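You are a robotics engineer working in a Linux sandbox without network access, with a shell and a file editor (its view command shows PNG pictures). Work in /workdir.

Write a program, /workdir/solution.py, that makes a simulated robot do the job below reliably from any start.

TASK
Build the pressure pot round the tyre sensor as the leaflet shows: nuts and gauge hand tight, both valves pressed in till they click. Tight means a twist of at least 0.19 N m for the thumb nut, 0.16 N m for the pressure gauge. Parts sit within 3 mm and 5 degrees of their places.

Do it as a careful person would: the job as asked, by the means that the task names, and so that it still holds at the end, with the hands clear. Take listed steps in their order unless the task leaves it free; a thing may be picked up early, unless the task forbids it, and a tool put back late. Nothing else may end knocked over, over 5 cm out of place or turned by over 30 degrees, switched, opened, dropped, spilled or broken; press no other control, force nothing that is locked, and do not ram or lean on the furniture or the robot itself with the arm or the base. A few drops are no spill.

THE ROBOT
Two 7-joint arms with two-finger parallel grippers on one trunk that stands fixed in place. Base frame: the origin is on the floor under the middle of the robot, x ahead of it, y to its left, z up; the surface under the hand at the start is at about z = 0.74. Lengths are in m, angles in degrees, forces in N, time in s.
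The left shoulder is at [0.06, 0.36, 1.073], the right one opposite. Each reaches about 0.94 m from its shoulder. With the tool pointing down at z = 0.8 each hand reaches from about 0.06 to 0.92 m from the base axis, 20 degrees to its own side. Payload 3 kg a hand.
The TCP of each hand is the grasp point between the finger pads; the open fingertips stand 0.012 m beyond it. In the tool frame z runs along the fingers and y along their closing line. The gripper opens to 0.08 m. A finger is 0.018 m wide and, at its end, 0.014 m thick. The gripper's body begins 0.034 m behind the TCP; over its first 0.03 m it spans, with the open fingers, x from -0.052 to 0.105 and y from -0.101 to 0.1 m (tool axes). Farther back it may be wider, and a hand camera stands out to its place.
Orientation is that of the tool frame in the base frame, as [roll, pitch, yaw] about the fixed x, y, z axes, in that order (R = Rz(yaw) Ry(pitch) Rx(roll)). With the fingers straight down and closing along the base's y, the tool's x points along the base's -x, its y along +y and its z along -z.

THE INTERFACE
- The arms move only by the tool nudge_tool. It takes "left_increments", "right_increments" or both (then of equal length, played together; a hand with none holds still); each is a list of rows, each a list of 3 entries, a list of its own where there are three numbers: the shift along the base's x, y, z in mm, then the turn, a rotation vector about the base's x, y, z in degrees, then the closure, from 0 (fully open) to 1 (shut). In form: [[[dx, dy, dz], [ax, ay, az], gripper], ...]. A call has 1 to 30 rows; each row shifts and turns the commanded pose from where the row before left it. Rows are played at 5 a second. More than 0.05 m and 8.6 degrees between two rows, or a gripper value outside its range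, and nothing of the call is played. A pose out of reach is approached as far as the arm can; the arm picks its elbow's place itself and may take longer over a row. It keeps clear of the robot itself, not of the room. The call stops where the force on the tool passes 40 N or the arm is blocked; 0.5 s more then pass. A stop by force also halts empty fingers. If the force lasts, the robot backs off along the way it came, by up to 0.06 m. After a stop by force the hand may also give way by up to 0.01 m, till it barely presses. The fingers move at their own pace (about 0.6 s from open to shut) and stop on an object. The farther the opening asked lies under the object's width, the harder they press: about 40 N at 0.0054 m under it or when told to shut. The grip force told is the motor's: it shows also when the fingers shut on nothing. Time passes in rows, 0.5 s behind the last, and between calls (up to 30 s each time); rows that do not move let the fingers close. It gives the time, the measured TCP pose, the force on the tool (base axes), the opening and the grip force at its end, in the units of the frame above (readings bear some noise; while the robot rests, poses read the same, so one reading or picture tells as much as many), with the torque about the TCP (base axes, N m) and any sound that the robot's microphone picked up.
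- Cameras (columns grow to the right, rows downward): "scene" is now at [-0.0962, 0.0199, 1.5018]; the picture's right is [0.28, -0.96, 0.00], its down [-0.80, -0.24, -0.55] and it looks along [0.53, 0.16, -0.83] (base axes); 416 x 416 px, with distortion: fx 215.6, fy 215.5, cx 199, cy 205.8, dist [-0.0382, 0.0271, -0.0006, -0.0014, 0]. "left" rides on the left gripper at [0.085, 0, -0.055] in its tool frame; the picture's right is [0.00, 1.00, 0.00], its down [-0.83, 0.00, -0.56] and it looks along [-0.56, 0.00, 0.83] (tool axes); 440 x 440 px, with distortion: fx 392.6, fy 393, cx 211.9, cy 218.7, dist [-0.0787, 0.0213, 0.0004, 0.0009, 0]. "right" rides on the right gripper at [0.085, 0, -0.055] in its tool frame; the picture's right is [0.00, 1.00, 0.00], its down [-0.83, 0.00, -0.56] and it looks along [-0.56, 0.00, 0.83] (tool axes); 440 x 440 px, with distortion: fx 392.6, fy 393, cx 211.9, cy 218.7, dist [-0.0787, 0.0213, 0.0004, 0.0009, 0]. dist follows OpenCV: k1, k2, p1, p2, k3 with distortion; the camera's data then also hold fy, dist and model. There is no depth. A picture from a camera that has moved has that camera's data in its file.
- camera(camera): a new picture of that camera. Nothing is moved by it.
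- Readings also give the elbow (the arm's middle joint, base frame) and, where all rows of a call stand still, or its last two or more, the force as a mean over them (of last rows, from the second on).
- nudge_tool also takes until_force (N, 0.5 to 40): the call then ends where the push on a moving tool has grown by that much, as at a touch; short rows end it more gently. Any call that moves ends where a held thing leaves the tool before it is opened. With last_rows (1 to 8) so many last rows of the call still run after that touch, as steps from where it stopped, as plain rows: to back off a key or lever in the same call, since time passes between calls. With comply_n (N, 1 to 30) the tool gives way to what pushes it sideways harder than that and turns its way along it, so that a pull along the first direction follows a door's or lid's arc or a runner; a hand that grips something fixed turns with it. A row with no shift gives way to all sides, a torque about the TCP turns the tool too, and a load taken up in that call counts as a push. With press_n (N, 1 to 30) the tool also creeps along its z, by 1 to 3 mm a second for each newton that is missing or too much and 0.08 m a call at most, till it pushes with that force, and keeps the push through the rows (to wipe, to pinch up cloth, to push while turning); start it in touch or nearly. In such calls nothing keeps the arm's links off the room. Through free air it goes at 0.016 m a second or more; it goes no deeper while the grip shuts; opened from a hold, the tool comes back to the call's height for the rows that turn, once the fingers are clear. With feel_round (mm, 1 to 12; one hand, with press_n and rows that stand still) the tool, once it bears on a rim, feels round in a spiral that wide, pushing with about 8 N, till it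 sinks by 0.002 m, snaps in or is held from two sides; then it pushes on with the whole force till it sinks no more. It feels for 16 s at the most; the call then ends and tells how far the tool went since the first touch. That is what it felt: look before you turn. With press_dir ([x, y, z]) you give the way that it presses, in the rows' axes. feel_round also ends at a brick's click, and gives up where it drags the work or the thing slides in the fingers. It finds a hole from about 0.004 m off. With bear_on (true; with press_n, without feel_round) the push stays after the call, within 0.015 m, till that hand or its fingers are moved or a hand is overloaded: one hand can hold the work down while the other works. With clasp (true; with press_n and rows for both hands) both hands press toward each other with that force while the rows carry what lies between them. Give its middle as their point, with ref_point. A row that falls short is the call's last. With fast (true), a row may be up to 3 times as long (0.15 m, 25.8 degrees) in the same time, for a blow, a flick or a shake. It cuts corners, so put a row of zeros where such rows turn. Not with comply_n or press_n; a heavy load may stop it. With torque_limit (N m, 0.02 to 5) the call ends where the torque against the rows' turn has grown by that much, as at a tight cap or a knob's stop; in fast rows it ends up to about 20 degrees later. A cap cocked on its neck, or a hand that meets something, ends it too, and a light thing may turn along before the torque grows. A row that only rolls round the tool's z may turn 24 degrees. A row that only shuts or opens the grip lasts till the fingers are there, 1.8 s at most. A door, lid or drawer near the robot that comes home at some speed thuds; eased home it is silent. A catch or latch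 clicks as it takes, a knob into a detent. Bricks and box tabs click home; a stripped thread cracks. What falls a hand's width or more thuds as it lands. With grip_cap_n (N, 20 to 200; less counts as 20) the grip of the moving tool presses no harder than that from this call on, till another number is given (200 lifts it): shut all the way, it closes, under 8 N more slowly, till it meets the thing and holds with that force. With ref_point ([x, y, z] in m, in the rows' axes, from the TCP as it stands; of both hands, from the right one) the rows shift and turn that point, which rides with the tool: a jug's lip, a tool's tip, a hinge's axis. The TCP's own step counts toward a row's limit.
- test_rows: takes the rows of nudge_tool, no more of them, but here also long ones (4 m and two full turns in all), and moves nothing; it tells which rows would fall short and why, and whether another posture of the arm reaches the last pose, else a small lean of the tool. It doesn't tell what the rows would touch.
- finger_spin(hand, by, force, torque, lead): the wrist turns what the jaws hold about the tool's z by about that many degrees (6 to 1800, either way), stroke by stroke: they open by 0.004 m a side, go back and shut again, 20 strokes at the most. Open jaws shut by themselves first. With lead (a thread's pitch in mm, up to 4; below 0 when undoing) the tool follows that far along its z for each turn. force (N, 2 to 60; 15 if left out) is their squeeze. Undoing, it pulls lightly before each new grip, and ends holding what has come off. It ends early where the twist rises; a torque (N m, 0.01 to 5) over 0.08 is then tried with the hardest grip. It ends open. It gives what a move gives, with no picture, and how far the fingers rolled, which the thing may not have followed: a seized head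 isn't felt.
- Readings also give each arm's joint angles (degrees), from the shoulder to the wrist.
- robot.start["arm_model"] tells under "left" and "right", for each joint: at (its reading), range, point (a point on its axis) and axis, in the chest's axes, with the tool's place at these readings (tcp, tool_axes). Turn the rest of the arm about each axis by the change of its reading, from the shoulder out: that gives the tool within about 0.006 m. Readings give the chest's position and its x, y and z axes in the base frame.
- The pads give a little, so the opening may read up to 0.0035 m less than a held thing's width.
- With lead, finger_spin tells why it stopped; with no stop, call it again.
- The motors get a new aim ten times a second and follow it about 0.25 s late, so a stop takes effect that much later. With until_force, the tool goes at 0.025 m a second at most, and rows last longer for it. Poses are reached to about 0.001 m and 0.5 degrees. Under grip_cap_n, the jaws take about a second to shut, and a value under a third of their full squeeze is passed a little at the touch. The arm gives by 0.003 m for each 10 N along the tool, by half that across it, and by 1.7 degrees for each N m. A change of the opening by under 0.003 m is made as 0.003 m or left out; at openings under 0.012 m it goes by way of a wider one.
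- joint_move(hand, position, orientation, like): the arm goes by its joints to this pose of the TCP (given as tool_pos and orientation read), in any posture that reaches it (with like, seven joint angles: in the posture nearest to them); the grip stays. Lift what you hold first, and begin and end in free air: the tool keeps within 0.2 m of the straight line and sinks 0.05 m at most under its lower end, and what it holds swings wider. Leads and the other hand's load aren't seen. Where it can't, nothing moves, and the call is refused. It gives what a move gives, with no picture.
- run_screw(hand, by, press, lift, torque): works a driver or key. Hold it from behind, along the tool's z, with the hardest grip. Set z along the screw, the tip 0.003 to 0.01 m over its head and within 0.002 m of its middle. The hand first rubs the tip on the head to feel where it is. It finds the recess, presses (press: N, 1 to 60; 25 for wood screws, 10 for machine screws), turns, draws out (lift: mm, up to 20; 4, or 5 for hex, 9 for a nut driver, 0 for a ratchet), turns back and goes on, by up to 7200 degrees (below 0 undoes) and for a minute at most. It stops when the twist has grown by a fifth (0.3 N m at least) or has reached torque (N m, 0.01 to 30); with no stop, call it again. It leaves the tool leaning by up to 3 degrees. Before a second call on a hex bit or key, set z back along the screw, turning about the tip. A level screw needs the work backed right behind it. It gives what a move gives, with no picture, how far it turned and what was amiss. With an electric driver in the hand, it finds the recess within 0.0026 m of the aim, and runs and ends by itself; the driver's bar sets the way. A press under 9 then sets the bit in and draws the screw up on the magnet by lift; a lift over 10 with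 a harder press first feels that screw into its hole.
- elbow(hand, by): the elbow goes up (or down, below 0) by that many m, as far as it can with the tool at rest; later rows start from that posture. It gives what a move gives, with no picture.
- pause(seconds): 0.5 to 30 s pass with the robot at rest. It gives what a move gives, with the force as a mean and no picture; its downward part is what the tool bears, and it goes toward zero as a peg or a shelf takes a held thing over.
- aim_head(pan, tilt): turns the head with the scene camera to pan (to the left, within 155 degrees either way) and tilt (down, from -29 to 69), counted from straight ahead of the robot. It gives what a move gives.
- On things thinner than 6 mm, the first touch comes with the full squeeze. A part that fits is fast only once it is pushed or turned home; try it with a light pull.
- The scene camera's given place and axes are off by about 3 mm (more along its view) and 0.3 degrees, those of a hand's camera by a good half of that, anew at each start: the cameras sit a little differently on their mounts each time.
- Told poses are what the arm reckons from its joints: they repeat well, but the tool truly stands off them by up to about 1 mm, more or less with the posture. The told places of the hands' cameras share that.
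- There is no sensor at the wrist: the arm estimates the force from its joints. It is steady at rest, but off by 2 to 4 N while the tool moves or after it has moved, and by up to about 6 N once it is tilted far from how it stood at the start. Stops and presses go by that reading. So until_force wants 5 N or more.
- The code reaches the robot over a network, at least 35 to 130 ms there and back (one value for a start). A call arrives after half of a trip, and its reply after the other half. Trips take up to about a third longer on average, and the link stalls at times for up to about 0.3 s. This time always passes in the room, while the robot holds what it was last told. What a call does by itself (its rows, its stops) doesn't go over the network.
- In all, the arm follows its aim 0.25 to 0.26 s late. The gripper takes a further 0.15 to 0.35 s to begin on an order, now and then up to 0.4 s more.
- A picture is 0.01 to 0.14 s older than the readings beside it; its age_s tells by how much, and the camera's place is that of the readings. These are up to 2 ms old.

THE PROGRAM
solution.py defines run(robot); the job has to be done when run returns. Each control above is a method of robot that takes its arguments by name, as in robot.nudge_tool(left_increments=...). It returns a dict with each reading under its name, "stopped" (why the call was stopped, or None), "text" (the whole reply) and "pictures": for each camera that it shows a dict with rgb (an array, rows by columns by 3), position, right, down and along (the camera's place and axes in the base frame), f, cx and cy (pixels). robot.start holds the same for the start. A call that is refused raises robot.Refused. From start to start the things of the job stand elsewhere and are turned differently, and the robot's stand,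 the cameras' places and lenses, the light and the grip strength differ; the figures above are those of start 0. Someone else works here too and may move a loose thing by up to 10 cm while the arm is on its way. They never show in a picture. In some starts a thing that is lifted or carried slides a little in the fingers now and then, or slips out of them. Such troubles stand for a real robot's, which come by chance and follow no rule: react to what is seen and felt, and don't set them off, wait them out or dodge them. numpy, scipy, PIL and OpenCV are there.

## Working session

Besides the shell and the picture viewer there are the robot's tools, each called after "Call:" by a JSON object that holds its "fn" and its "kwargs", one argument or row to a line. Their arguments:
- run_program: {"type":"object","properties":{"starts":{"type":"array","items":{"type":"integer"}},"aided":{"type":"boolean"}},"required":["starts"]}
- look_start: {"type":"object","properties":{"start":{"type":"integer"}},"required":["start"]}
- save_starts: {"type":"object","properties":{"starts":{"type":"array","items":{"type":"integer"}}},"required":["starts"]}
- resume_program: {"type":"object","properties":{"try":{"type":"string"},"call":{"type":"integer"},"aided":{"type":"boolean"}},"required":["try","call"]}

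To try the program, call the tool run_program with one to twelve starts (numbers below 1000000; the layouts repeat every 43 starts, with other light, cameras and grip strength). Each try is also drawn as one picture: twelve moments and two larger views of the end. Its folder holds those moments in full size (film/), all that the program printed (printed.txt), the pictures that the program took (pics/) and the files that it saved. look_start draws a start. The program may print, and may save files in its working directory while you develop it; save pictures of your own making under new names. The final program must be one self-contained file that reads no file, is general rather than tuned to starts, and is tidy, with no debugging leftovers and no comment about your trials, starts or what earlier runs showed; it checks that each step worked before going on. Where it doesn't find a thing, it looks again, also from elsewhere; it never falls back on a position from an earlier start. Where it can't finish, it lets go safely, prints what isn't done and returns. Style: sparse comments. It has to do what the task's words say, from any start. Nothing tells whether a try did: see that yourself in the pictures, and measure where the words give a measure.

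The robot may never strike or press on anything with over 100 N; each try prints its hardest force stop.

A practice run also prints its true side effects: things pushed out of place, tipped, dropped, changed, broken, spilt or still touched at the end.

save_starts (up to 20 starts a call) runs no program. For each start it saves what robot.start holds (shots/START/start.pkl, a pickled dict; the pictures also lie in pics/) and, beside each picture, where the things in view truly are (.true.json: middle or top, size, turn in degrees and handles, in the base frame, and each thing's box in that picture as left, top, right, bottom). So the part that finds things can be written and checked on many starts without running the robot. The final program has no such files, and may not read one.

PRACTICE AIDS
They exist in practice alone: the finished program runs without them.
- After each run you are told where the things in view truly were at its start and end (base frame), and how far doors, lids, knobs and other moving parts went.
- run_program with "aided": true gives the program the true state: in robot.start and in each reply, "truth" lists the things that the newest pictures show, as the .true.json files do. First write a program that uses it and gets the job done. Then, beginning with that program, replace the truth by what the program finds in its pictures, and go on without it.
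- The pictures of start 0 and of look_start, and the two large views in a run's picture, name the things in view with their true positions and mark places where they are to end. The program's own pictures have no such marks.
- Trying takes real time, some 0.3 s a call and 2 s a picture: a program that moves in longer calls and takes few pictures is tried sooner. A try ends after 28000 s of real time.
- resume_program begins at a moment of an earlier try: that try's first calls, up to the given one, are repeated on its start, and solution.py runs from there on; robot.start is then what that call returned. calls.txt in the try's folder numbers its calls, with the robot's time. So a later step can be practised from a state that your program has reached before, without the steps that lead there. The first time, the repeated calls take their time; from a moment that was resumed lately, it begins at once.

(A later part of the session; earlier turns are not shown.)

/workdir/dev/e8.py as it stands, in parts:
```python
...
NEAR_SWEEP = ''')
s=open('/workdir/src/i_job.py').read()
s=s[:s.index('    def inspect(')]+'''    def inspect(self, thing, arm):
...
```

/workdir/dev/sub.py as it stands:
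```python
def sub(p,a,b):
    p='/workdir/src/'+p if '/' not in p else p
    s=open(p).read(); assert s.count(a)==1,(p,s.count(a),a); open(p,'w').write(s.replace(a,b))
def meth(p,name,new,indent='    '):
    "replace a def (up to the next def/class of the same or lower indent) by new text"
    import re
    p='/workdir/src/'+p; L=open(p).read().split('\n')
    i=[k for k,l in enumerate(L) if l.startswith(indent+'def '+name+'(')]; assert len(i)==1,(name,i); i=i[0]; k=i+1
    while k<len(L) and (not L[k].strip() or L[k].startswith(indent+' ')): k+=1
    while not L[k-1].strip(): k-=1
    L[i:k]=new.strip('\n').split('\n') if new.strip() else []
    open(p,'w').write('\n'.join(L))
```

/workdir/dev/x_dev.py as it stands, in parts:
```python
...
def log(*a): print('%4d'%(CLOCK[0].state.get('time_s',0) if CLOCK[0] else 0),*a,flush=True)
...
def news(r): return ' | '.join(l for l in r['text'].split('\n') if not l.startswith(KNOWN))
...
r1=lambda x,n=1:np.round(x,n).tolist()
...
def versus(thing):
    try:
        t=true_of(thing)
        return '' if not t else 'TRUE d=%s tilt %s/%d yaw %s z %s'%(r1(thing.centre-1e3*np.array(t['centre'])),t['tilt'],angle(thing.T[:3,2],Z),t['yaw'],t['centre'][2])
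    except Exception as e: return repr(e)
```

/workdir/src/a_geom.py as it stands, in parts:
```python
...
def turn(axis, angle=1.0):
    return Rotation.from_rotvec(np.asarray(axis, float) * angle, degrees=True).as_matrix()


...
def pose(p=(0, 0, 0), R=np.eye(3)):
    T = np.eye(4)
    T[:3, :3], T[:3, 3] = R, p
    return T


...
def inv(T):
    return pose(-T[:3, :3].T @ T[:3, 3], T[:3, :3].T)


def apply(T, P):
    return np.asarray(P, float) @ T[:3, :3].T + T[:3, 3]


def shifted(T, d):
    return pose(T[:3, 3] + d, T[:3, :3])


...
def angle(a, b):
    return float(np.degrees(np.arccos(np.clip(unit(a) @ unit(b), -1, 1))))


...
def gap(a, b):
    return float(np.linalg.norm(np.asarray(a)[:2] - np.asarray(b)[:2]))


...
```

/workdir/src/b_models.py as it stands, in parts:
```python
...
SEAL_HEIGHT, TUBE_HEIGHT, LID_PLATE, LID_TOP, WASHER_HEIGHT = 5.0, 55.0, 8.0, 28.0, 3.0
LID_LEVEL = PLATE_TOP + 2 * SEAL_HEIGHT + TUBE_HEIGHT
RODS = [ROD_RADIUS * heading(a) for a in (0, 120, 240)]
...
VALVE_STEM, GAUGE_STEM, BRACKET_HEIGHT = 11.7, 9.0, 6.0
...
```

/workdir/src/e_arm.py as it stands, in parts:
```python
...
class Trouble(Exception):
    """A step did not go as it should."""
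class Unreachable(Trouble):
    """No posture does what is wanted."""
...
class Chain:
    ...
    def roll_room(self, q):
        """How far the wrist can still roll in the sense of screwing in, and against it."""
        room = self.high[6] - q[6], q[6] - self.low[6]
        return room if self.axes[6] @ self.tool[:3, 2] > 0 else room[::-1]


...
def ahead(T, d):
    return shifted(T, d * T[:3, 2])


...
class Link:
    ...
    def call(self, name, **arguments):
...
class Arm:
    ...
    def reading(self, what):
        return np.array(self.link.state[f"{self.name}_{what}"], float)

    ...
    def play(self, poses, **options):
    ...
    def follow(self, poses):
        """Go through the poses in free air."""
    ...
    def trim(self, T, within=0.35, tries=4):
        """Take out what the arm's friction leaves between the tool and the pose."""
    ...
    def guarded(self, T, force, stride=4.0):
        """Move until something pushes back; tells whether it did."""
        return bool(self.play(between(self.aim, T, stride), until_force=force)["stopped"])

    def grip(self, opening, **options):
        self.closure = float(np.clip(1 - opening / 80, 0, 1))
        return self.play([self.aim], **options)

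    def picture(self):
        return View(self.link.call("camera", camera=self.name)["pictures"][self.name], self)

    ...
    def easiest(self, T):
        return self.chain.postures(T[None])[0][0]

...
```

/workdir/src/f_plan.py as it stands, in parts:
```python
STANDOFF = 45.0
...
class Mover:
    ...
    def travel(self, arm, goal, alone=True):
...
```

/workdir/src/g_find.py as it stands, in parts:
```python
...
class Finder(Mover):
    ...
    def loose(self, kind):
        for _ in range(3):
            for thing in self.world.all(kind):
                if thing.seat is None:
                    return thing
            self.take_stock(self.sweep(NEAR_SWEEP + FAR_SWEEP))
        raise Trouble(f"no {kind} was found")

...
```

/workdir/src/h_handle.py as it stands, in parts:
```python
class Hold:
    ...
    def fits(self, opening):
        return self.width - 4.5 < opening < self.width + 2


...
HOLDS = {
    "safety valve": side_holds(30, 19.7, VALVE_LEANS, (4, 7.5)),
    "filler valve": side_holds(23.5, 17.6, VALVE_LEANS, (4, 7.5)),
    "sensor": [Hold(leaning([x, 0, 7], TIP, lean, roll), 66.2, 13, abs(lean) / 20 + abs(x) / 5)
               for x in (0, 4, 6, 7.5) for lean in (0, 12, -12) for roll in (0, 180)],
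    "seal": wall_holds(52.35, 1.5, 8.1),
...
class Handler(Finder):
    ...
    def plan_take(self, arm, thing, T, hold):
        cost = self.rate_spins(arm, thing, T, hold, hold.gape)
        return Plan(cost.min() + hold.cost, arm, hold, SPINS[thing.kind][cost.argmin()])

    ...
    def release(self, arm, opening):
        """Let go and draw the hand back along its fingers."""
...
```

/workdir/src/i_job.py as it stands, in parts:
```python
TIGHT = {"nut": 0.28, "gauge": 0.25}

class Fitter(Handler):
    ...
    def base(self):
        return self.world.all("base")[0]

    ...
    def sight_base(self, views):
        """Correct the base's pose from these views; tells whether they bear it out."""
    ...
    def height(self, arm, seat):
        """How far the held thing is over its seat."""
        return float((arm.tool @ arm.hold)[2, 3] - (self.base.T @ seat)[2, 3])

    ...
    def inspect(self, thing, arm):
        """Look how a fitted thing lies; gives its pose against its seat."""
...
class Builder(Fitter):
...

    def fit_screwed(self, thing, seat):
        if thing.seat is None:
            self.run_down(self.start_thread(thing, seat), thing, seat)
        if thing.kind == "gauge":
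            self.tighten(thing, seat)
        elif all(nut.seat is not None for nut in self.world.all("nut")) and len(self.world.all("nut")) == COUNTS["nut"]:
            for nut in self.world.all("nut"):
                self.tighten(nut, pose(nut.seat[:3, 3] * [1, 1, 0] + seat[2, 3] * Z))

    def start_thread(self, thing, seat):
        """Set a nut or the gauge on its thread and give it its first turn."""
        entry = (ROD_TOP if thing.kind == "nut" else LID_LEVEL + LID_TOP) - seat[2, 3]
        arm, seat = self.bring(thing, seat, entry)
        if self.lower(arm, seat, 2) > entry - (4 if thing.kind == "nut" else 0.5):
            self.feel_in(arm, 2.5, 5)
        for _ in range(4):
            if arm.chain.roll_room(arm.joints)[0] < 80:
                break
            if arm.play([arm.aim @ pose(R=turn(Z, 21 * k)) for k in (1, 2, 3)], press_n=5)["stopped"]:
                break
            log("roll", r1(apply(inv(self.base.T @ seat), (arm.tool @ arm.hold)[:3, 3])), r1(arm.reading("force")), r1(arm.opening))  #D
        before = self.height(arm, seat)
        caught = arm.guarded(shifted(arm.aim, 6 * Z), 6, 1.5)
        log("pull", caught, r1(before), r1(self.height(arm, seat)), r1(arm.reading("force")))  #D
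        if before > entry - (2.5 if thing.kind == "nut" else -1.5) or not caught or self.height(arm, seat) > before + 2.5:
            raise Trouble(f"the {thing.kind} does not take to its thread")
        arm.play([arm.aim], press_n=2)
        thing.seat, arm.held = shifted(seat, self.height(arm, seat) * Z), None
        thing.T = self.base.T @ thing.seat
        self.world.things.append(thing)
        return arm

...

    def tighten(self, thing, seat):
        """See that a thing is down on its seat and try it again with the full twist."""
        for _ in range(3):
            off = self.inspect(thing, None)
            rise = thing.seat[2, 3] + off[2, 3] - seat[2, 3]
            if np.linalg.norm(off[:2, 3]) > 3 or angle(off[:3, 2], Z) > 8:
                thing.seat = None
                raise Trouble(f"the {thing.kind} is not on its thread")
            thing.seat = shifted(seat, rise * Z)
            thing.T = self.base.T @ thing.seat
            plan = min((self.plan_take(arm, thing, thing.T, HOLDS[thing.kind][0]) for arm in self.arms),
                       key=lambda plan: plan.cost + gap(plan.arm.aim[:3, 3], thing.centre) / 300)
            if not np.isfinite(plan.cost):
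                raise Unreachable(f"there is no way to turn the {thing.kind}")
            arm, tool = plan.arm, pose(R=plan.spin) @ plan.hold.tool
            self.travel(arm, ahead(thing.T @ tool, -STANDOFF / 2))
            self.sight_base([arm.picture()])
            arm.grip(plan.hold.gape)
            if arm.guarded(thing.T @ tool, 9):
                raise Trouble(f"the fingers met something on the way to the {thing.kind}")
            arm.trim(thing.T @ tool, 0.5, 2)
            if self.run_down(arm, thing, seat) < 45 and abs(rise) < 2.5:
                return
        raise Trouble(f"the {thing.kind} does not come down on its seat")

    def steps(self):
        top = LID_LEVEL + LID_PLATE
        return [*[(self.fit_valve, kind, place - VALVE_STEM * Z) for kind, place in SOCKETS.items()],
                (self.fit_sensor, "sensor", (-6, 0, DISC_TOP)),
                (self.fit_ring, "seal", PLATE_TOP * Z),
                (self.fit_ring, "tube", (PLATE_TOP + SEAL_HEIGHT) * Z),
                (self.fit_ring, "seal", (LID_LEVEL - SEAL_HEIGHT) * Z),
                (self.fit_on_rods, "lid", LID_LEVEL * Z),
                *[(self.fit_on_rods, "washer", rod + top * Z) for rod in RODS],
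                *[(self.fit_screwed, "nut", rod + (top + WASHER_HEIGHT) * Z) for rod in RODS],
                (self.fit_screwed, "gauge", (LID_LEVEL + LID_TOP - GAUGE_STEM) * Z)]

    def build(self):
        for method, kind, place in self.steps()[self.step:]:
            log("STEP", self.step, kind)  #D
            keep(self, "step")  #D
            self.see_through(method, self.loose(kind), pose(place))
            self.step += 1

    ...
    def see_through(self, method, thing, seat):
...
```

```bash
cd /workdir; cat src/d_detect.py
```

```text
COLOURS = ("grey", "red", "brass", "blue", "teal", "black")


def ramp(x, low, high):
    return np.clip((x - low) / (high - low), 0, 1)


def tints(view):
    """Red and blue against green at each pixel; shadows hardly change them."""
    logs = np.log(cv2.GaussianBlur(view.rgb, (0, 0), 0.9) + 2)
    return logs[..., [0, 2]] - logs[..., 1:2]


def board_tint(view, board):
    uv = np.mgrid[4:view.size[0]:6, 4:view.size[1]:6].reshape(2, -1).T
    uv = uv[(abs(apply(inv(board), view.on_level(uv, BOARD_Z))[:, :2]) < [150, 385]).all(1)]
    seen = tints(view)[uv[:, 1], uv[:, 0]]
    tint = np.median(seen[seen[:, 1] <= np.median(seen[:, 1])], 0)
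    for _ in range(4):
        tint = np.median(seen[np.linalg.norm(seen - tint, axis=1) < 0.06], 0)
    return tint


def colours(view):
    """How far each pixel has each of the parts' colours."""
    if view.shades is None:
        r, b = np.moveaxis(tints(view) - view.arm.tint, -1, 0)
        red, blue = ramp(r + 0.3 * np.minimum(b, 0), 0.25, 0.5), ramp(b - r, 0.4, 0.5)
        teal = ramp(-r - 0.37 * b, 0.03, 0.07) * ramp(b, -0.1, -0.03) * (1 - ramp(b, 0.16, 0.24))
        brass = ramp(-b - 1.5 * np.maximum(r, 0) - 4 / (view.light + 1), 0.02, 0.17)
        grey = ramp(b, 0.03, 0.13) * (1 - red) * (1 - blue) * (1 - teal)
        light = cv2.GaussianBlur(view.rgb.mean(-1), (0, 0), 0.9) + 2
        dark = ramp(np.log(cv2.morphologyEx(light, cv2.MORPH_CLOSE, np.ones((91, 91), np.uint8)) / light), 0.45, 0.9)
        black = np.maximum(grey, dark * (1 - red) * (1 - brass) * (1 - blue) * ramp(b - r, -0.45, -0.15))
        view.shades = np.stack([grey, red, brass, blue, teal, black], -1).astype(np.float32)
    return view.shades


def paint(view, bodies, size, origin=0.0, scale=1.0):
    """An image of the bodies that holds the number of each one's colour, counted from one."""
    image = np.zeros(size[::-1], np.uint8)

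    def fill(canvas, P, value):
        hull = cv2.convexHull(((view.project(P) - origin) * scale * 16).clip(-1e6, 1e6).astype(np.int32))
        return cv2.fillConvexPoly(canvas, hull, value, cv2.LINE_8, 4)

    pieces = [(piece, T @ piece.at) for shape, T in bodies for piece in shape if piece.colour]
    for piece, at in sorted(pieces, key=lambda item: apply(item[1], item[0].corners)[:, 2].mean()):
        corners = apply(at, piece.corners)
        corners = corners[(corners - view.eye) @ view.camera[:3, 2] > 5]
        if len(corners) < 3:
            continue
        solid = fill(np.zeros_like(image), corners, 1)
        if piece.mouths:
            near, far = (fill(np.zeros_like(image), apply(at, mouth), 1) for mouth in piece.mouths)
            solid &= ~(near & far)
        image[solid > 0] = COLOURS.index(piece.colour) + 1
    return image


def unexplained(view, bodies):
    """The pixels that neither the fingers nor these bodies take up."""
    taken = paint(view, [*view.covers, *bodies], tuple(view.size))
    return (cv2.dilate(taken, np.ones((5, 5), np.uint8)) == 0).astype(np.float32)


class Window:
    """The colours round a place in one view, for laying a shape's silhouette over them."""

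    def __init__(self, view, kind, centre, free, slack=0.0):
        self.view, self.kind = view, kind
        density = view.focal[0] / np.linalg.norm(centre - view.eye)
        radius = 1.2 * RADII[kind] + 9
        self.scale = min(2.0, 50 / (radius * density))
        self.half, self.slack = int(radius * density * self.scale), int(slack * density * self.scale)
        self.rim = cv2.getStructuringElement(cv2.MORPH_ELLIPSE, (2 * int(6 * density * self.scale) + 1,) * 2)
        self.middle = view.project(centre)
        reach = self.half + self.slack
        grid = (self.middle + np.moveaxis(np.mgrid[-reach:reach + 1, -reach:reach + 1][::-1], 0, -1) / self.scale).astype(np.float32)
        self.free = cv2.remap(free, grid, None, cv2.INTER_LINEAR)
        own = sorted({COLOURS.index(piece.colour) for piece in SHAPES[kind] if piece.colour})
        self.shades = {k + 1: cv2.remap(colours(view)[..., k], grid, None, cv2.INTER_LINEAR) * self.free for k in own}
        self.stray = np.max(list(self.shades.values()), 0)

    def scores(self, T):
        """The overlap of silhouette and colours for each shift within the slack."""
        image = paint(self.view, [(SHAPES[self.kind], T)], (2 * self.half + 1,) * 2, self.middle - self.half / self.scale, self.scale)
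        body = (image > 0).astype(np.float32)

        def total(picture, mask):
            return cv2.matchTemplate(picture, mask.astype(np.float32), cv2.TM_CCORR)

        right = sum(total(shade, image == k) for k, shade in self.shades.items())
        return right / (0.4 * total(self.free, body) + 0.6 * body.sum() + total(self.stray, cv2.dilate(body, self.rim) - body) + 1)

    def best(self, T):
        scores = self.scores(T)
        row, column = np.unravel_index(scores.argmax(), scores.shape)
        centre = apply(T, MIDDLES[self.kind])
        there = self.view.on_level(self.view.project(centre) + (np.array([column, row]) - self.slack) / self.scale, centre[2])[0]
        return float(scores.max()), shifted(T, there - centre)


def directions(n):
    k = np.arange(n) + 0.5
    z = 1 - 2 * k / n
    return [np.sqrt(1 - h * h) * heading(137.508 * a) + h * Z for a, h in zip(k, z)]


MIDDLES = {kind: Z * (shell(shape, 5)[:, 2].max() / 2 if kind != "base" else DISC_TOP) for kind, shape in SHAPES.items()}
RADII = {kind: np.linalg.norm(shell(shape, 5) - MIDDLES[kind], axis=1).max() for kind, shape in SHAPES.items()}
TUMBLES = [np.eye(3), turn(X, 180)] + [swing(Z, d) for d in directions(170)]
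ATTITUDES = {kind: [np.eye(3)] for kind in SHAPES} | {kind: TUMBLES for kind in ("safety valve", "filler valve", "nut")} | {
    kind: [turn(Z, a) for a in range(0, period, 6)] for kind, period in (("base", 360), ("sensor", 360), ("lid", 120))}
# How each kind shows from above: its main colour in a ring of these radii, this high over the board.
SIGNS = {"base": ("blue", 55, 78, 16), "seal": ("red", 48, 57, 10), "tube": ("teal", 48, 55, 54), "lid": ("grey", 0, 57, 14),
         "gauge": ("grey", 0, 25, 42), "sensor": ("black", 0, 22, 10), "safety valve": ("red", 0, 11, 8),
         "filler valve": ("brass", 0, 11, 8), "nut": ("black", 0, 12, 8), "washer": ("grey", 3, 9, 10)}
TILTS = {"safety valve": 12, "filler valve": 12, "nut": 12, "sensor": 10, "gauge": 2, "seal": 0.6, "washer": 1, "lid": 1}
LIFTS = {"seal": 8, "lid": 8, "washer": 8, "gauge": 3}
SHINY = ("lid", "washer", "gauge")


def resting(kind, R, place, world):
    """The pose of a thing that lies at this place in this attitude."""
    corners = (np.vstack([apply(piece.at, piece.corners) for piece in SHAPES[kind]]) - MIDDLES[kind]) @ R.T + [*place[:2], 0]
    ground = BOARD_Z if kind == "base" else world.ground(corners)
    height = (ground - corners[:, 2]).max()
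    height = max(height, BOARD_Z - corners[:, 2].min() + LIFTS[kind]) if kind in LIFTS else height
    return pose(np.array([*place[:2], height]) - R @ MIDDLES[kind], R)


def spots(kind, views, frees, world, count):
    """The likeliest places for a kind of thing on and round the board."""
    colour, inner, outer, level = SIGNS[kind]
    grid = apply(world.board, np.moveaxis(np.mgrid[-280:320:2.0, -600:600:2.0, level:level + 1], 0, -1)[:, :, 0])
    total, weight = np.zeros((2, *grid.shape[:2]), np.float32)
    for view, free in zip(views, frees):
        uv = view.project(grid).astype(np.float32)
        central = np.exp(-np.square((uv - view.centre) / view.focal).sum(-1) * 12)
        total += cv2.remap(colours(view)[..., COLOURS.index(colour)] * free, uv, None, cv2.INTER_LINEAR) * central
        weight += cv2.remap(np.ones_like(free), uv, None, cv2.INTER_LINEAR) * central
    reach = int(0.65 * outer + 3)
    r = 2 * np.hypot(*np.mgrid[-reach:reach + 1, -reach:reach + 1])
    ring, beyond = (r >= inner) & (r <= outer), (r > 1.1 * outer + 2) & (r <= 2 * reach)
    vote = cv2.filter2D(total / (weight + 1e-4), -1, ring / ring.sum() - 0.7 * beyond / beyond.sum())
    peaks = np.argwhere((vote == ndimage.maximum_filter(vote, int(outer) + 3)) & (vote > 0.12))
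    return [grid[i, j] for i, j in sorted(peaks, key=lambda peak: -vote[tuple(peak)])[:count]]


def guess(kind, view, free, place, world, slack):
    """The pose near this place whose silhouette suits the colours best, and its overlap."""
    window = Window(view, kind, apply(resting(kind, np.eye(3), place, world), MIDDLES[kind]), free, slack)
    return max((window.best(resting(kind, R, place, world)) for R in ATTITUDES[kind]), key=lambda found: found[0])


def overlaps(kind, T, views, frees):
    return [float(Window(v, kind, apply(T, MIDDLES[kind]), free).scores(T).max()) for v, free in zip(views, frees)]


def centred(T, windows):
    """The pose shifted so that the silhouette lies on its colours in every window, and the mean overlap."""
    middle = MIDDLES[windows[0].kind]
    centre = apply(T, middle)
    H, g, scores = 0.02 * np.eye(3), 0.02 * centre, []
    for window in windows:
        score, there = window.best(T)
        ray = unit(apply(there, middle) - window.view.eye)
        across = (np.eye(3) - np.outer(ray, ray)) * score ** 2
        H, g = H + across, g + across @ window.view.eye
        scores.append(score)
    return shifted(T, np.linalg.solve(H, g) - centre), np.mean(scores)


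def refit(kind, T, views, spread, covers=(), widths=(3.0, 1.5, 0.8)):
    """Fit a kind of thing to the edges, turning it about its middle."""
    middle = pose(MIDDLES[kind])
    found, share = fit(views, placed(SHAPES[kind], inv(middle)), T @ middle, spread, widths, covers, 2.0)
    return found @ inv(middle), share


def locate(kind, views, last, world, skip, slack):
    """The pose of a thing near its last one, with how well its colours and its edges bear it out."""
    frees = [unexplained(view, world.showing(skip)) for view in views]
    first = guess(kind, views[0], frees[0], apply(last, MIDDLES[kind]), world, slack)[1]
    T = centred(first, [Window(view, kind, apply(first, MIDDLES[kind]), free, 12) for view, free in zip(views, frees)])[0]
    starts = [T]
    if kind in LIFTS:
        ray = first[:3, 3] - views[0].eye
        starts += [first, shifted(first, ray * (world.ground(first[:3, 3]) - first[2, 3]) / ray[2])]
    if ATTITUDES[kind] is TUMBLES:
        centre = apply(T, MIDDLES[kind])
        windows = [Window(view, kind, centre, free, 5) for view, free in zip(views, frees)]
        tries = sorted((centred(pose(centre - R @ MIDDLES[kind], R), windows) for R in TUMBLES), key=lambda t: -t[1])[:60]
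        tries.sort(key=lambda t: -t[1] - 2 * support(views, SHAPES[kind], t[0], width=2.0))
        starts = [T for T, _ in tries[:6]] + [resting(kind, np.eye(3), centre, world)]
    tilt = TILTS.get(kind, 0.3)
    found = []
    for T in starts + [last]:
        T, share = refit(kind, T, views, [2, 2, 2, tilt, tilt, max(tilt, 4)], world.bodies(skip), (4, 3, 2, 1.2, 0.8))
        found.append((T, overlaps(kind, T, views, frees), share))
    T, colour, share = max(found, key=lambda fitted: np.mean(fitted[1]) + 2 * fitted[2])
    return T, max(colour) if kind in SHINY else np.mean(colour), share


def search(kind, views, world, skip=(), count=1):
    """Poses of things of a kind that the views show and that are not accounted for yet."""
    frees = [unexplained(view, world.showing(skip)) for view in views]
    found = []
    for place in spots(kind, views, frees, world, 2 * count + 3):
        k = min(range(len(views)), key=lambda k: np.linalg.norm(views[k].project(place) - views[k].size * [0.5, 0.42]))
        found.append(guess(kind, views[k], frees[k], place, world, 8 + 0.3 * RADII[kind]))
    chosen = []
    for score, T in sorted(found, key=lambda item: -item[0]):
        if len(chosen) < count and all(gap(T[:3, 3], U[:3, 3]) > RADII[kind] for _, U in chosen):
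            chosen.append((score, T))
    return chosen


def paleness(view):
    """High for the board and the paper, low for wood."""
    return tints(view) @ np.float32([-1, 1])


def rectangle(depth, width):
    return Block((-depth / 2, depth / 2), (-width / 2, width / 2), (0, 0)).outline(25)


def find_sheet(views, contrasts, outline, frame, ranges, steps):
    """The place and yaw at which an outline stands out best from its surroundings."""
    edge, along = outline
    for step in steps:
        pitches = (step, step, step / 5)
        places = np.stack(np.meshgrid(*[np.arange(a, b + 0.01, d) for (a, b), d in zip(ranges, pitches)]), -1).reshape(-1, 3)
        turns = turn(np.outer(places[:, 2], Z)).transpose(0, 2, 1)
        bands = [apply(frame, edge + inset * np.cross(Z, along)) @ turns + places[:, None] * [1, 1, 0] for inset in (step + 2, -step - 2)]
        total, count = 0, 0
        for view, contrast in zip(views, contrasts):
            inner, outer = (ndimage.map_coordinates(contrast, np.moveaxis(view.project(band), -1, 0)[::-1], order=1, cval=np.nan)
                            for band in bands)
            total += np.nansum(np.tanh((inner - outer) / 0.1), 1)
            count += np.isfinite(inner - outer).sum(1)
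        scores = total / np.maximum(count, len(edge) / 2)
        best = places[scores.argmax()]
        ranges = [(c - 1.5 * d, c + 1.5 * d) for c, d in zip(best, pitches)]
    return flat(best[0], best[1], 0, best[2]), float(scores.max())


def find_furniture(view):
    """The board and the leaflet in the head's picture, and how well the worse of them shows."""
    pale = paleness(view)
    board, board_score = find_sheet([view], [pale], rectangle(330, 800), pose(BOARD_Z * Z),
                                    [(350, 850), (-250, 400), (-14, 14)], (14, 5, 2))
    x, y, _ = board[:3, 3]
    face = pose(TABLE_Z * Z, turn(Y, -70)) @ pose((141, 0, 0))
    leaflet, leaflet_score = find_sheet([view], [pale + 0.3 * np.log(view.light + 2)], rectangle(282, 420), face,
                                        [(x + 150, x + 380), (y - 200, y + 200), (-17, 17)], (14, 5, 2))
    return shifted(board, BOARD_Z * Z), shifted(leaflet, TABLE_Z * Z), min(board_score, leaflet_score)


def refine_board(views, board):
    ranges = [(c - d, c + d) for c, d in zip((*board[:2, 3], yaw_of(board[:3, 0])), (24, 24, 3))]
    contrasts = [np.where(unexplained(view, []) > 0, paleness(view), np.nan) for view in views]
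    rough, _ = find_sheet(views, contrasts, rectangle(330, 800), pose(BOARD_Z * Z), ranges, (6, 2))
    return fit(views, BOARD, shifted(rough, BOARD_Z * Z), [3, 3, 0, 0, 0, 0.5], (3, 1.5), spacing=5)[0]


def find_brink(views, board):
    """The table's front edge, with the dark floor beyond it."""
    x, y, _ = apply(board, [-165, 0, 0])
    line = Wire([[0, 450, 0], [0, -450, 0]]).lines(None, 20)
    contrasts = [np.where(unexplained(view, []) > 0, 0.15 * np.log(view.light + 2), np.nan) for view in views]
    brink, score = find_sheet(views, contrasts, line, pose(TABLE_Z * Z), [(x - 150, x - 20), (y, y), (-10, 10)], (6, 2))
    return shifted(brink, TABLE_Z * Z) if score > 0.25 else flat(x - 130, y, TABLE_Z)


def refine_leaflet(views, leaflet):
    """The leaflet's pose from its foot, where the hands' pictures show that."""
    x, y, _ = leaflet[:3, 3]
    yaw = yaw_of(leaflet[:3, 0])
    contrasts = [np.where(unexplained(view, []) > 0, paleness(view) + 0.3 * np.log(view.light + 2), np.nan) for view in views]
    foot, score = find_sheet(views, contrasts, Wire([[0, 200, 0], [0, -200, 0]]).lines(None, 10), pose(TABLE_Z * Z),
                             [(x - 30, x + 30), (y, y), (yaw - 5, yaw + 5)], (4, 2, 1))
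    log("leaflet", r1(score, 2), six(leaflet), six(foot))  #D
    return shifted(foot, TABLE_Z * Z) if score > 0.5 else shifted(leaflet, -8 * X)
```

```bash
cd /workdir; for s in 95 91 1; do grep -E "STEP 1[0-3]|pull|fs |YAW0|lower|feel" runs/035_start$s/printed.txt | awk '/STEP 10/{f=1} f' | cut -c1-230 | grep -v "'force': 60" ; echo; done
```

```text
 772 STEP 10 nut
 810 lower True [0.5, -0.3, 6.7] [-0.2, 0.5, -0.7]
 817 pull True 5.8 5.9 [0.3, 0.0, -1.7]
 818 YAW0 (-67.0, 0.856, 0)
 880 fs {'by': 1800, 'force': 15, 'torque': 0.24} fingers rolled: 930.0 | strokes: 6 YAW (83.0, 0.853, 0) 860.8 110.0
 943 fs {'by': 1800, 'force': 15, 'torque': 0.24} fingers rolled: 890.0 | strokes: 6 YAW (-88.0, 0.85, 0) 857.6 101.5
 968 fs {'by': 1800, 'force': 15, 'torque': 0.24} fingers rolled: 126.0 | strokes: 3 | stopped: the twist at the wrist rose to the torque as YAW (147.0, 0.85, 0) 857.3 9.6
1052 STEP 11 nut
1093 lower True [-0.1, 0.9, 5.4] [-1.2, -0.3, 0.8]
1100 pull True 4.6 4.6 [-0.7, 0.3, -0.6]
1101 YAW0 (91.0, 0.856, 0)
1163 fs {'by': 1800, 'force': 30, 'torque': 0.24} fingers rolled: 940.0 | strokes: 6 YAW (-132.0, 0.853, 0) 863.7 -198.9
1226 fs {'by': 1800, 'force': 30, 'torque': 0.24} fingers rolled: 900.0 | strokes: 6 YAW (48.0, 0.85, 0) 862.6 -203.1
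1252 fs {'by': 1800, 'force': 30, 'torque': 0.24} fingers rolled: 61.0 | strokes: 2 | stopped: the twist at the wrist rose to the torque ask YAW (-9.0, 0.85, 0) 862.1 -47.8
1334 STEP 12 nut
1367 lower True [-0.6, 0.5, 5.7] [-0.2, -0.8, 0.5]
1374 pull True 4.9 4.9 [-2.7, -0.2, -1.1]
1375 YAW0 (3.0, 0.856, 0)
1437 fs {'by': 1800, 'force': 45, 'torque': 0.2} fingers rolled: 940.0 | strokes: 6 YAW (134.0, 0.853, 0) 864.1 -195.6
1499 fs {'by': 1800, 'force': 45, 'torque': 0.2} fingers rolled: 900.0 | strokes: 6 YAW (-54.0, 0.85, 0) 861.0 -197.7
1525 fs {'by': 1800, 'force': 45, 'torque': 0.2} fingers rolled: 56.0 | strokes: 2 | stopped: the twist at the wrist rose to the torque ask YAW (-115.0, 0.85, 0) 861.7 -49.4
1668 STEP 13 gauge
1701 lower False [-0.2, -0.3, 3.3] [-0.3, 0.8, 1.0]
1708 pull True 1.9 1.9 [4.2, 3.8, -0.6]
1708 YAW0 (-159.0, 0.872, 0)
1781 fs {'by': 1800, 'force': 15, 'torque': 0.22} fingers rolled: 815.0 | strokes: 7 | stopped: the twist at the wrist rose to the torque as YAW (101.0, 0.87, 0) 884.3 -41.5

 625 STEP 10 nut
 669 lower True [-0.0, 0.5, 5.4] [1.8, -1.0, -0.6]
 676 pull True 4.6 4.6 [4.7, -0.8, -0.7]
 676 YAW0 (-89.0, 0.856, 0)
 738 fs {'by': 1800, 'force': 15, 'torque': 0.24} fingers rolled: 930.0 | strokes: 6 YAW (59.0, 0.853, 0) 862.2 -190.6
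 801 fs {'by': 1800, 'force': 15, 'torque': 0.24} fingers rolled: 900.0 | strokes: 6 YAW (-135.0, 0.85, 0) 861.3 -192.2
 826 fs {'by': 1800, 'force': 15, 'torque': 0.24} fingers rolled: 101.0 | strokes: 3 | stopped: the twist at the wrist rose to the torque as YAW (126.0, 0.85, 0) 860.8 -76.5
 906 STEP 11 nut
 939 lower True [0.2, 0.6, 4.8] [1.1, -1.1, -0.2]
 946 pull True 4.2 4.2 [1.3, -0.3, 0.8]
 947 YAW0 (75.0, 0.856, 0)
1009 fs {'by': 1800, 'force': 30, 'torque': 0.24} fingers rolled: 940.0 | strokes: 6 YAW (-144.0, 0.853, 0) 861.1 -197.7
1073 fs {'by': 1800, 'force': 30, 'torque': 0.24} fingers rolled: 900.0 | strokes: 6 YAW (35.0, 0.85, 0) 860.8 -198.2
1099 fs {'by': 1800, 'force': 30, 'torque': 0.24} fingers rolled: 101.0 | strokes: 3 | stopped: the twist at the wrist rose to the torque as YAW (-64.0, 0.85, 0) 861.0 -85.6
1180 STEP 12 nut
1269 lower True [0.4, -0.2, 6.6] [0.7, 0.5, 0.9]
1276 pull True 4.9 4.9 [-0.7, -1.0, -1.0]
1277 YAW0 (73.0, 0.856, 0)
1341 fs {'by': 1800, 'force': 45, 'torque': 0.2} fingers rolled: 950.0 | strokes: 6 YAW (-168.0, 0.853, 0) 861.0 118.6
1405 fs {'by': 1800, 'force': 45, 'torque': 0.2} fingers rolled: 900.0 | strokes: 6 YAW (11.0, 0.85, 0) 859.3 118.8
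1430 fs {'by': 1800, 'force': 45, 'torque': 0.2} fingers rolled: 61.0 | strokes: 2 | stopped: the twist at the wrist rose to the torque ask YAW (-41.0, 0.85, 0) 859.3 -37.7
1552 STEP 13 gauge
1588 lower True [-0.4, -0.2, 3.2] [0.0, 0.5, -0.4]
1594 pull True 2.5 2.5 [-1.3, -1.5, 1.1]
1595 YAW0 (-77.0, 0.872, 0)
1670 fs {'by': 1800, 'force': 15, 'torque': 0.22} fingers rolled: 825.0 | strokes: 7 | stopped: the twist at the wrist rose to the torque as YAW (-175.0, 0.87, 0) 886.7 -46.4

 669 STEP 10 nut
 708 lower True [0.6, 0.0, 13.0] [-1.4, -2.1, -0.5]
 711 feel the right tool went since the first touch: [-0.0007, -0.0005, -0.006] | stopped in row 1 (right hand): it sank and bears again, or is held from two sides; the commanded pose is now the measured one
 719 pull True 5.1 5.1 [-0.3, 0.8, 0.5]
 720 YAW0 (-167.0, 0.856, 0)
 782 fs {'by': 1800, 'force': 15, 'torque': 0.24} fingers rolled: 920.0 | strokes: 6 YAW (-6.0, 0.853, 0) 861.5 102.5
 845 fs {'by': 1800, 'force': 15, 'torque': 0.24} fingers rolled: 900.0 | strokes: 6 YAW (174.0, 0.851, 0) 857.8 103.2
 871 fs {'by': 1800, 'force': 15, 'torque': 0.24} fingers rolled: 125.0 | strokes: 3 | stopped: the twist at the wrist rose to the torque as YAW (40.0, 0.85, 0) 857.0 18.4
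 959 STEP 11 nut
 994 lower True [1.1, 0.6, 5.3] [-3.4, -2.3, 2.3]
1002 pull True 4.2 4.2 [-3.5, -2.4, -1.2]
1003 YAW0 (-67.0, 0.856, 0)
1066 fs {'by': 1800, 'force': 30, 'torque': 0.24} fingers rolled: 930.0 | strokes: 6 YAW (82.0, 0.853, 0) 861.4 110.7
1130 fs {'by': 1800, 'force': 30, 'torque': 0.24} fingers rolled: 900.0 | strokes: 6 YAW (-98.0, 0.85, 0) 858.2 111.0
1157 fs {'by': 1800, 'force': 30, 'torque': 0.24} fingers rolled: 101.0 | strokes: 3 | stopped: the twist at the wrist rose to the torque as YAW (155.0, 0.85, 0) 858.5 2.2
1238 STEP 12 nut
1270 lower True [0.5, 0.8, 6.2] [-1.4, -0.2, 1.9]
1277 pull True 5.5 5.5 [-1.2, -1.8, 1.3]
1278 YAW0 (16.0, 0.856, 0)
1342 fs {'by': 1800, 'force': 45, 'torque': 0.2} fingers rolled: 940.0 | strokes: 6 YAW (156.0, 0.853, 0) 862.2 118.8
1405 fs {'by': 1800, 'force': 45, 'torque': 0.2} fingers rolled: 900.0 | strokes: 6 YAW (-25.0, 0.85, 0) 859.5 118.7
1429 fs {'by': 1800, 'force': 45, 'torque': 0.2} fingers rolled: 64.0 | strokes: 3 | stopped: the twist at the wrist rose to the torque ask YAW (-109.0, 0.85, 0) 859.3 32.7
1564 STEP 13 gauge
1590 lower False [0.5, 0.2, 3.0] [-2.6, -1.9, 0.2]
1597 pull True 1.8 1.7 [-0.7, -0.2, 0.2]
1598 YAW0 (40.0, 0.872, 0)
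1671 fs {'by': 1800, 'force': 15, 'torque': 0.22} fingers rolled: 805.0 | strokes: 7 | stopped: the twist at the wrist rose to the torque as YAW (-57.0, 0.87, 0) 884.8 -45.6
```

```bash
cd /workdir/dev; cat > /tmp/e1.py <<'EOF'
from sub import *
sub('i_job.py','TIGHT = {"nut": 0.28, "gauge": 0.25}','''# The twists asked for, with a margin for what the wrist can feel, and the turn of each last stroke.
TIGHT = {"nut": 0.19, "gauge": 0.16}
TWIST_MARGIN = 0.085
STROKES = {"nut": 24, "gauge": 6}''')
meth('i_job.py','fit_screwed','''
    def screw_on(self, thing, seat):
        arm = self.start_thread(thing, seat) if thing.seat is None else self.regrip(thing)
        self.run_down(arm, thing)
        off = self.inspect(thing, arm)
        if np.linalg.norm(off[:2, 3]) > 3 or angle(off[:3, 2], Z) > 8:
            thing.seat = None
            raise Trouble(f"the {thing.kind} is not on its thread")
        thing.seat = shifted(thing.seat, off[2, 3] * Z)
        thing.T = self.base.T @ thing.seat
        if thing.seat[2, 3] > seat[2, 3] + 2.5:
            raise Trouble(f"the {thing.kind} is not down on its seat")
''')
sub('i_job.py','''        thing.seat, arm.held = shifted(seat, self.height(arm, seat) * Z), None
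        thing.T = self.base.T @ thing.seat
''','''        thing.seat, thing.T, arm.held = seat, self.base.T @ seat, None
''')
meth('i_job.py','run_down','''
    def regrip(self, thing):
        """Bring open fingers round a thing that is on its thread."""
        plan = min((self.plan_take(arm, thing, thing.T, HOLDS[thing.kind][0]) for arm in self.arms),
                   key=lambda plan: plan.cost + gap(plan.arm.aim[:3, 3], thing.centre) / 300)
        if not np.isfinite(plan.cost):
            raise Unreachable(f"there is no way to turn the {thing.kind}")
        arm, tool = plan.arm, plan.hold.tool
        tool = pose(R=plan.spin) @ tool
        tool = pose(R=turn(Z, min(0, 280 - arm.chain.roll_room(arm.easiest(thing.T @ tool))[0]) * 0)) @ tool
        self.travel(arm, ahead(thing.T @ tool, -STANDOFF / 2))
        self.sight_base([arm.picture()])
        arm.grip(plan.hold.gape)
        if arm.guarded(thing.T @ tool, 9):
            self.release(arm, plan.hold.gape)
            raise Trouble(f"the fingers met something on the way to the {thing.kind}")
        arm.trim(thing.T @ tool, 0.5, 2)
        return arm

    def run_down(self, arm, thing):
        """Turn the thing between the fingers until it meets its seat."""
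        for _ in range(4):
            reply = self.link.call("finger_spin", hand=arm.name, by=1800, lead=1.0, force=30, torque=TIGHT[thing.kind] + 0.05)
            arm.aim, arm.closure = arm.tool, 1 - arm.opening / 80
            log("spin", r1(apply(inv(thing.T), arm.tool[:3, 3])), r1(arm.reading("force")), news(reply))  #D
            if reply["stopped"]:
                break
        self.release(arm, min(arm.opening + 4, 80))
        if "torque" not in (reply["stopped"] or ""):
            raise Trouble(f"the {thing.kind} does not run down to a stop: {reply['stopped']}")
''')
sub('i_job.py','''        arm, tool = plan.arm, plan.hold.tool
        tool = pose(R=plan.spin) @ tool
        tool = pose(R=turn(Z, min(0, 280 - arm.chain.roll_room(arm.easiest(thing.T @ tool))[0]) * 0)) @ tool
''','''        arm, tool = plan.arm, pose(R=plan.spin) @ plan.hold.tool
''')
meth('i_job.py','tighten','''
    def tighten(self, thing, seat):
        """Turn on with the hardest grip; the twist on the thing is what the wrist's reading loses as the jaws open."""
        arm, kind, twists = self.regrip(thing), thing.kind, []
        gape = HOLDS[kind][0].gape - 6
        while len(twists) < 8 and max(twists, default=0) < TIGHT[kind] + TWIST_MARGIN:
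            if arm.chain.roll_room(arm.joints)[0] < 50:
                arm.follow([arm.aim @ pose(R=turn(Z, -20 * k)) for k in range(1, 7)])
            arm.grip(0, grip_cap_n=200)
            if not HOLDS[kind][0].fits(arm.opening):
                break
            rolled = [arm.aim @ pose(R=turn(Z, STROKES[kind] * min(k, 6) / 6)) for k in range(1, 9)]
            arm.play(rolled)
            held = arm.reading("torque")[2]
            arm.grip(gape)
            twists.append(held - arm.reading("torque")[2])
            log("wring", r1(twists[-1], 3), r1(held, 3), r1(arm.reading("force")), versus(thing))  #D
        self.release(arm, gape)
        if max(twists, default=0) < TIGHT[kind] + TWIST_MARGIN / 3:
            self.screw_on(thing, seat)
            raise Trouble(f"the {kind} has not come tight")
        print(f"{kind}: tightened with {max(twists):.2f} N m")
''')
sub('i_job.py','''                *[(self.fit_screwed, "nut", rod + (top + WASHER_HEIGHT) * Z) for rod in RODS],
                (self.fit_screwed, "gauge", (LID_LEVEL + LID_TOP - GAUGE_STEM) * Z)]''','''                *[(method, "nut", rod + (top + WASHER_HEIGHT) * Z) for method in (self.screw_on, self.tighten) for rod in RODS],
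                *[(method, "gauge", (LID_LEVEL + LID_TOP - GAUGE_STEM) * Z) for method in (self.screw_on, self.tighten)]]''')
sub('i_job.py','''            self.see_through(method, self.loose(kind), pose(place))
''','''            there = [thing for thing in self.fitted if thing.kind == kind and np.linalg.norm(thing.seat[:3, 3] - place) < 20]
            self.see_through(method, there[0] if there else self.loose(kind), pose(place))
''')
EOF
python3 /tmp/e1.py; sed -n '/def screw_on/,/def withdraw/p' ../src/i_job.py
```

```text
Traceback (most recent call last):
  File "/tmp/e1.py", line 1, in <module>
    from sub import *
ModuleNotFoundError: No module named 'sub'
```

```bash
cd /workdir/dev; PYTHONPATH=. python3 /tmp/e1.py; sed -n '/def screw_on/,/def withdraw/p' ../src/i_job.py
```

```text
    def screw_on(self, thing, seat):
        arm = self.start_thread(thing, seat) if thing.seat is None else self.regrip(thing)
        self.run_down(arm, thing)
        off = self.inspect(thing, arm)
        if np.linalg.norm(off[:2, 3]) > 3 or angle(off[:3, 2], Z) > 8:
            thing.seat = None
            raise Trouble(f"the {thing.kind} is not on its thread")
        thing.seat = shifted(thing.seat, off[2, 3] * Z)
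        thing.T = self.base.T @ thing.seat
        if thing.seat[2, 3] > seat[2, 3] + 2.5:
            raise Trouble(f"the {thing.kind} is not down on its seat")

    def start_thread(self, thing, seat):
        """Set a nut or the gauge on its thread and give it its first turn."""
        entry = (ROD_TOP if thing.kind == "nut" else LID_LEVEL + LID_TOP) - seat[2, 3]
        arm, seat = self.bring(thing, seat, entry)
        if self.lower(arm, seat, 2) > entry - (4 if thing.kind == "nut" else 0.5):
            self.feel_in(arm, 2.5, 5)
        for _ in range(4):
            if arm.chain.roll_room(arm.joints)[0] < 80:
                break
            if arm.play([arm.aim @ pose(R=turn(Z, 21 * k)) for k in (1, 2, 3)], press_n=5)["stopped"]:
                break
            log("roll", r1(apply(inv(self.base.T @ seat), (arm.tool @ arm.hold)[:3, 3])), r1(arm.reading("force")), r1(arm.opening))  #D
        before = self.height(arm, seat)
        caught = arm.guarded(shifted(arm.aim, 6 * Z), 6, 1.5)
        log("pull", caught, r1(before), r1(self.height(arm, seat)), r1(arm.reading("force")))  #D
        if before > entry - (2.5 if thing.kind == "nut" else -1.5) or not caught or self.height(arm, seat) > before + 2.5:
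            raise Trouble(f"the {thing.kind} does not take to its thread")
        arm.play([arm.aim], press_n=2)
        thing.seat, thing.T, arm.held = seat, self.base.T @ seat, None
        self.world.things.append(thing)
        return arm

    def regrip(self, thing):
        """Bring open fingers round a thing that is on its thread."""
        plan = min((self.plan_take(arm, thing, thing.T, HOLDS[thing.kind][0]) for arm in self.arms),
                   key=lambda plan: plan.cost + gap(plan.arm.aim[:3, 3], thing.centre) / 300)
        if not np.isfinite(plan.cost):
            raise Unreachable(f"there is no way to turn the {thing.kind}")
        arm, tool = plan.arm, pose(R=plan.spin) @ plan.hold.tool
        self.travel(arm, ahead(thing.T @ tool, -STANDOFF / 2))
        self.sight_base([arm.picture()])
        arm.grip(plan.hold.gape)
        if arm.guarded(thing.T @ tool, 9):
            self.release(arm, plan.hold.gape)
            raise Trouble(f"the fingers met something on the way to the {thing.kind}")
        arm.trim(thing.T @ tool, 0.5, 2)
        return arm

    def run_down(self, arm, thing):
        """Turn the thing between the fingers until it meets its seat."""
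        for _ in range(4):
            reply = self.link.call("finger_spin", hand=arm.name, by=1800, lead=1.0, force=30, torque=TIGHT[thing.kind] + 0.05)
            arm.aim, arm.closure = arm.tool, 1 - arm.opening / 80
            log("spin", r1(apply(inv(thing.T), arm.tool[:3, 3])), r1(arm.reading("force")), news(reply))  #D
            if reply["stopped"]:
                break
        self.release(arm, min(arm.opening + 4, 80))
        if "torque" not in (reply["stopped"] or ""):
            raise Trouble(f"the {thing.kind} does not run down to a stop: {reply['stopped']}")

    def tighten(self, thing, seat):
        """Turn on with the hardest grip; the twist on the thing is what the wrist's reading loses as the jaws open."""
        arm, kind, twists = self.regrip(thing), thing.kind, []
        gape = HOLDS[kind][0].gape - 6
        while len(twists) < 8 and max(twists, default=0) < TIGHT[kind] + TWIST_MARGIN:
            if arm.chain.roll_room(arm.joints)[0] < 50:
                arm.follow([arm.aim @ pose(R=turn(Z, -20 * k)) for k in range(1, 7)])
            arm.grip(0, grip_cap_n=200)
            if not HOLDS[kind][0].fits(arm.opening):
                break
            rolled = [arm.aim @ pose(R=turn(Z, STROKES[kind] * min(k, 6) / 6)) for k in range(1, 9)]
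            arm.play(rolled)
            held = arm.reading("torque")[2]
            arm.grip(gape)
            twists.append(held - arm.reading("torque")[2])
            log("wring", r1(twists[-1], 3), r1(held, 3), r1(arm.reading("force")), versus(thing))  #D
        self.release(arm, gape)
        if max(twists, default=0) < TIGHT[kind] + TWIST_MARGIN / 3:
            self.screw_on(thing, seat)
            raise Trouble(f"the {kind} has not come tight")
        print(f"{kind}: tightened with {max(twists):.2f} N m")

    def steps(self):
        top = LID_LEVEL + LID_PLATE
        return [*[(self.fit_valve, kind, place - VALVE_STEM * Z) for kind, place in SOCKETS.items()],
                (self.fit_sensor, "sensor", (-6, 0, DISC_TOP)),
                (self.fit_ring, "seal", PLATE_TOP * Z),
                (self.fit_ring, "tube", (PLATE_TOP + SEAL_HEIGHT) * Z),
                (self.fit_ring, "seal", (LID_LEVEL - SEAL_HEIGHT) * Z),
                (self.fit_on_rods, "lid", LID_LEVEL * Z),
                *[(self.fit_on_rods, "washer", rod + top * Z) for rod in RODS],
                *[(method, "nut", rod + (top + WASHER_HEIGHT) * Z) for method in (self.screw_on, self.tighten) for rod in RODS],
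                *[(method, "gauge", (LID_LEVEL + LID_TOP - GAUGE_STEM) * Z) for method in (self.screw_on, self.tighten)]]

    def build(self):
        for method, kind, place in self.steps()[self.step:]:
            log("STEP", self.step, kind)  #D
            keep(self, "step")  #D
            there = [thing for thing in self.fitted if thing.kind == kind and np.linalg.norm(thing.seat[:3, 3] - place) < 20]
            self.see_through(method, there[0] if there else self.loose(kind), pose(place))
            self.step += 1

    def withdraw(self):
```

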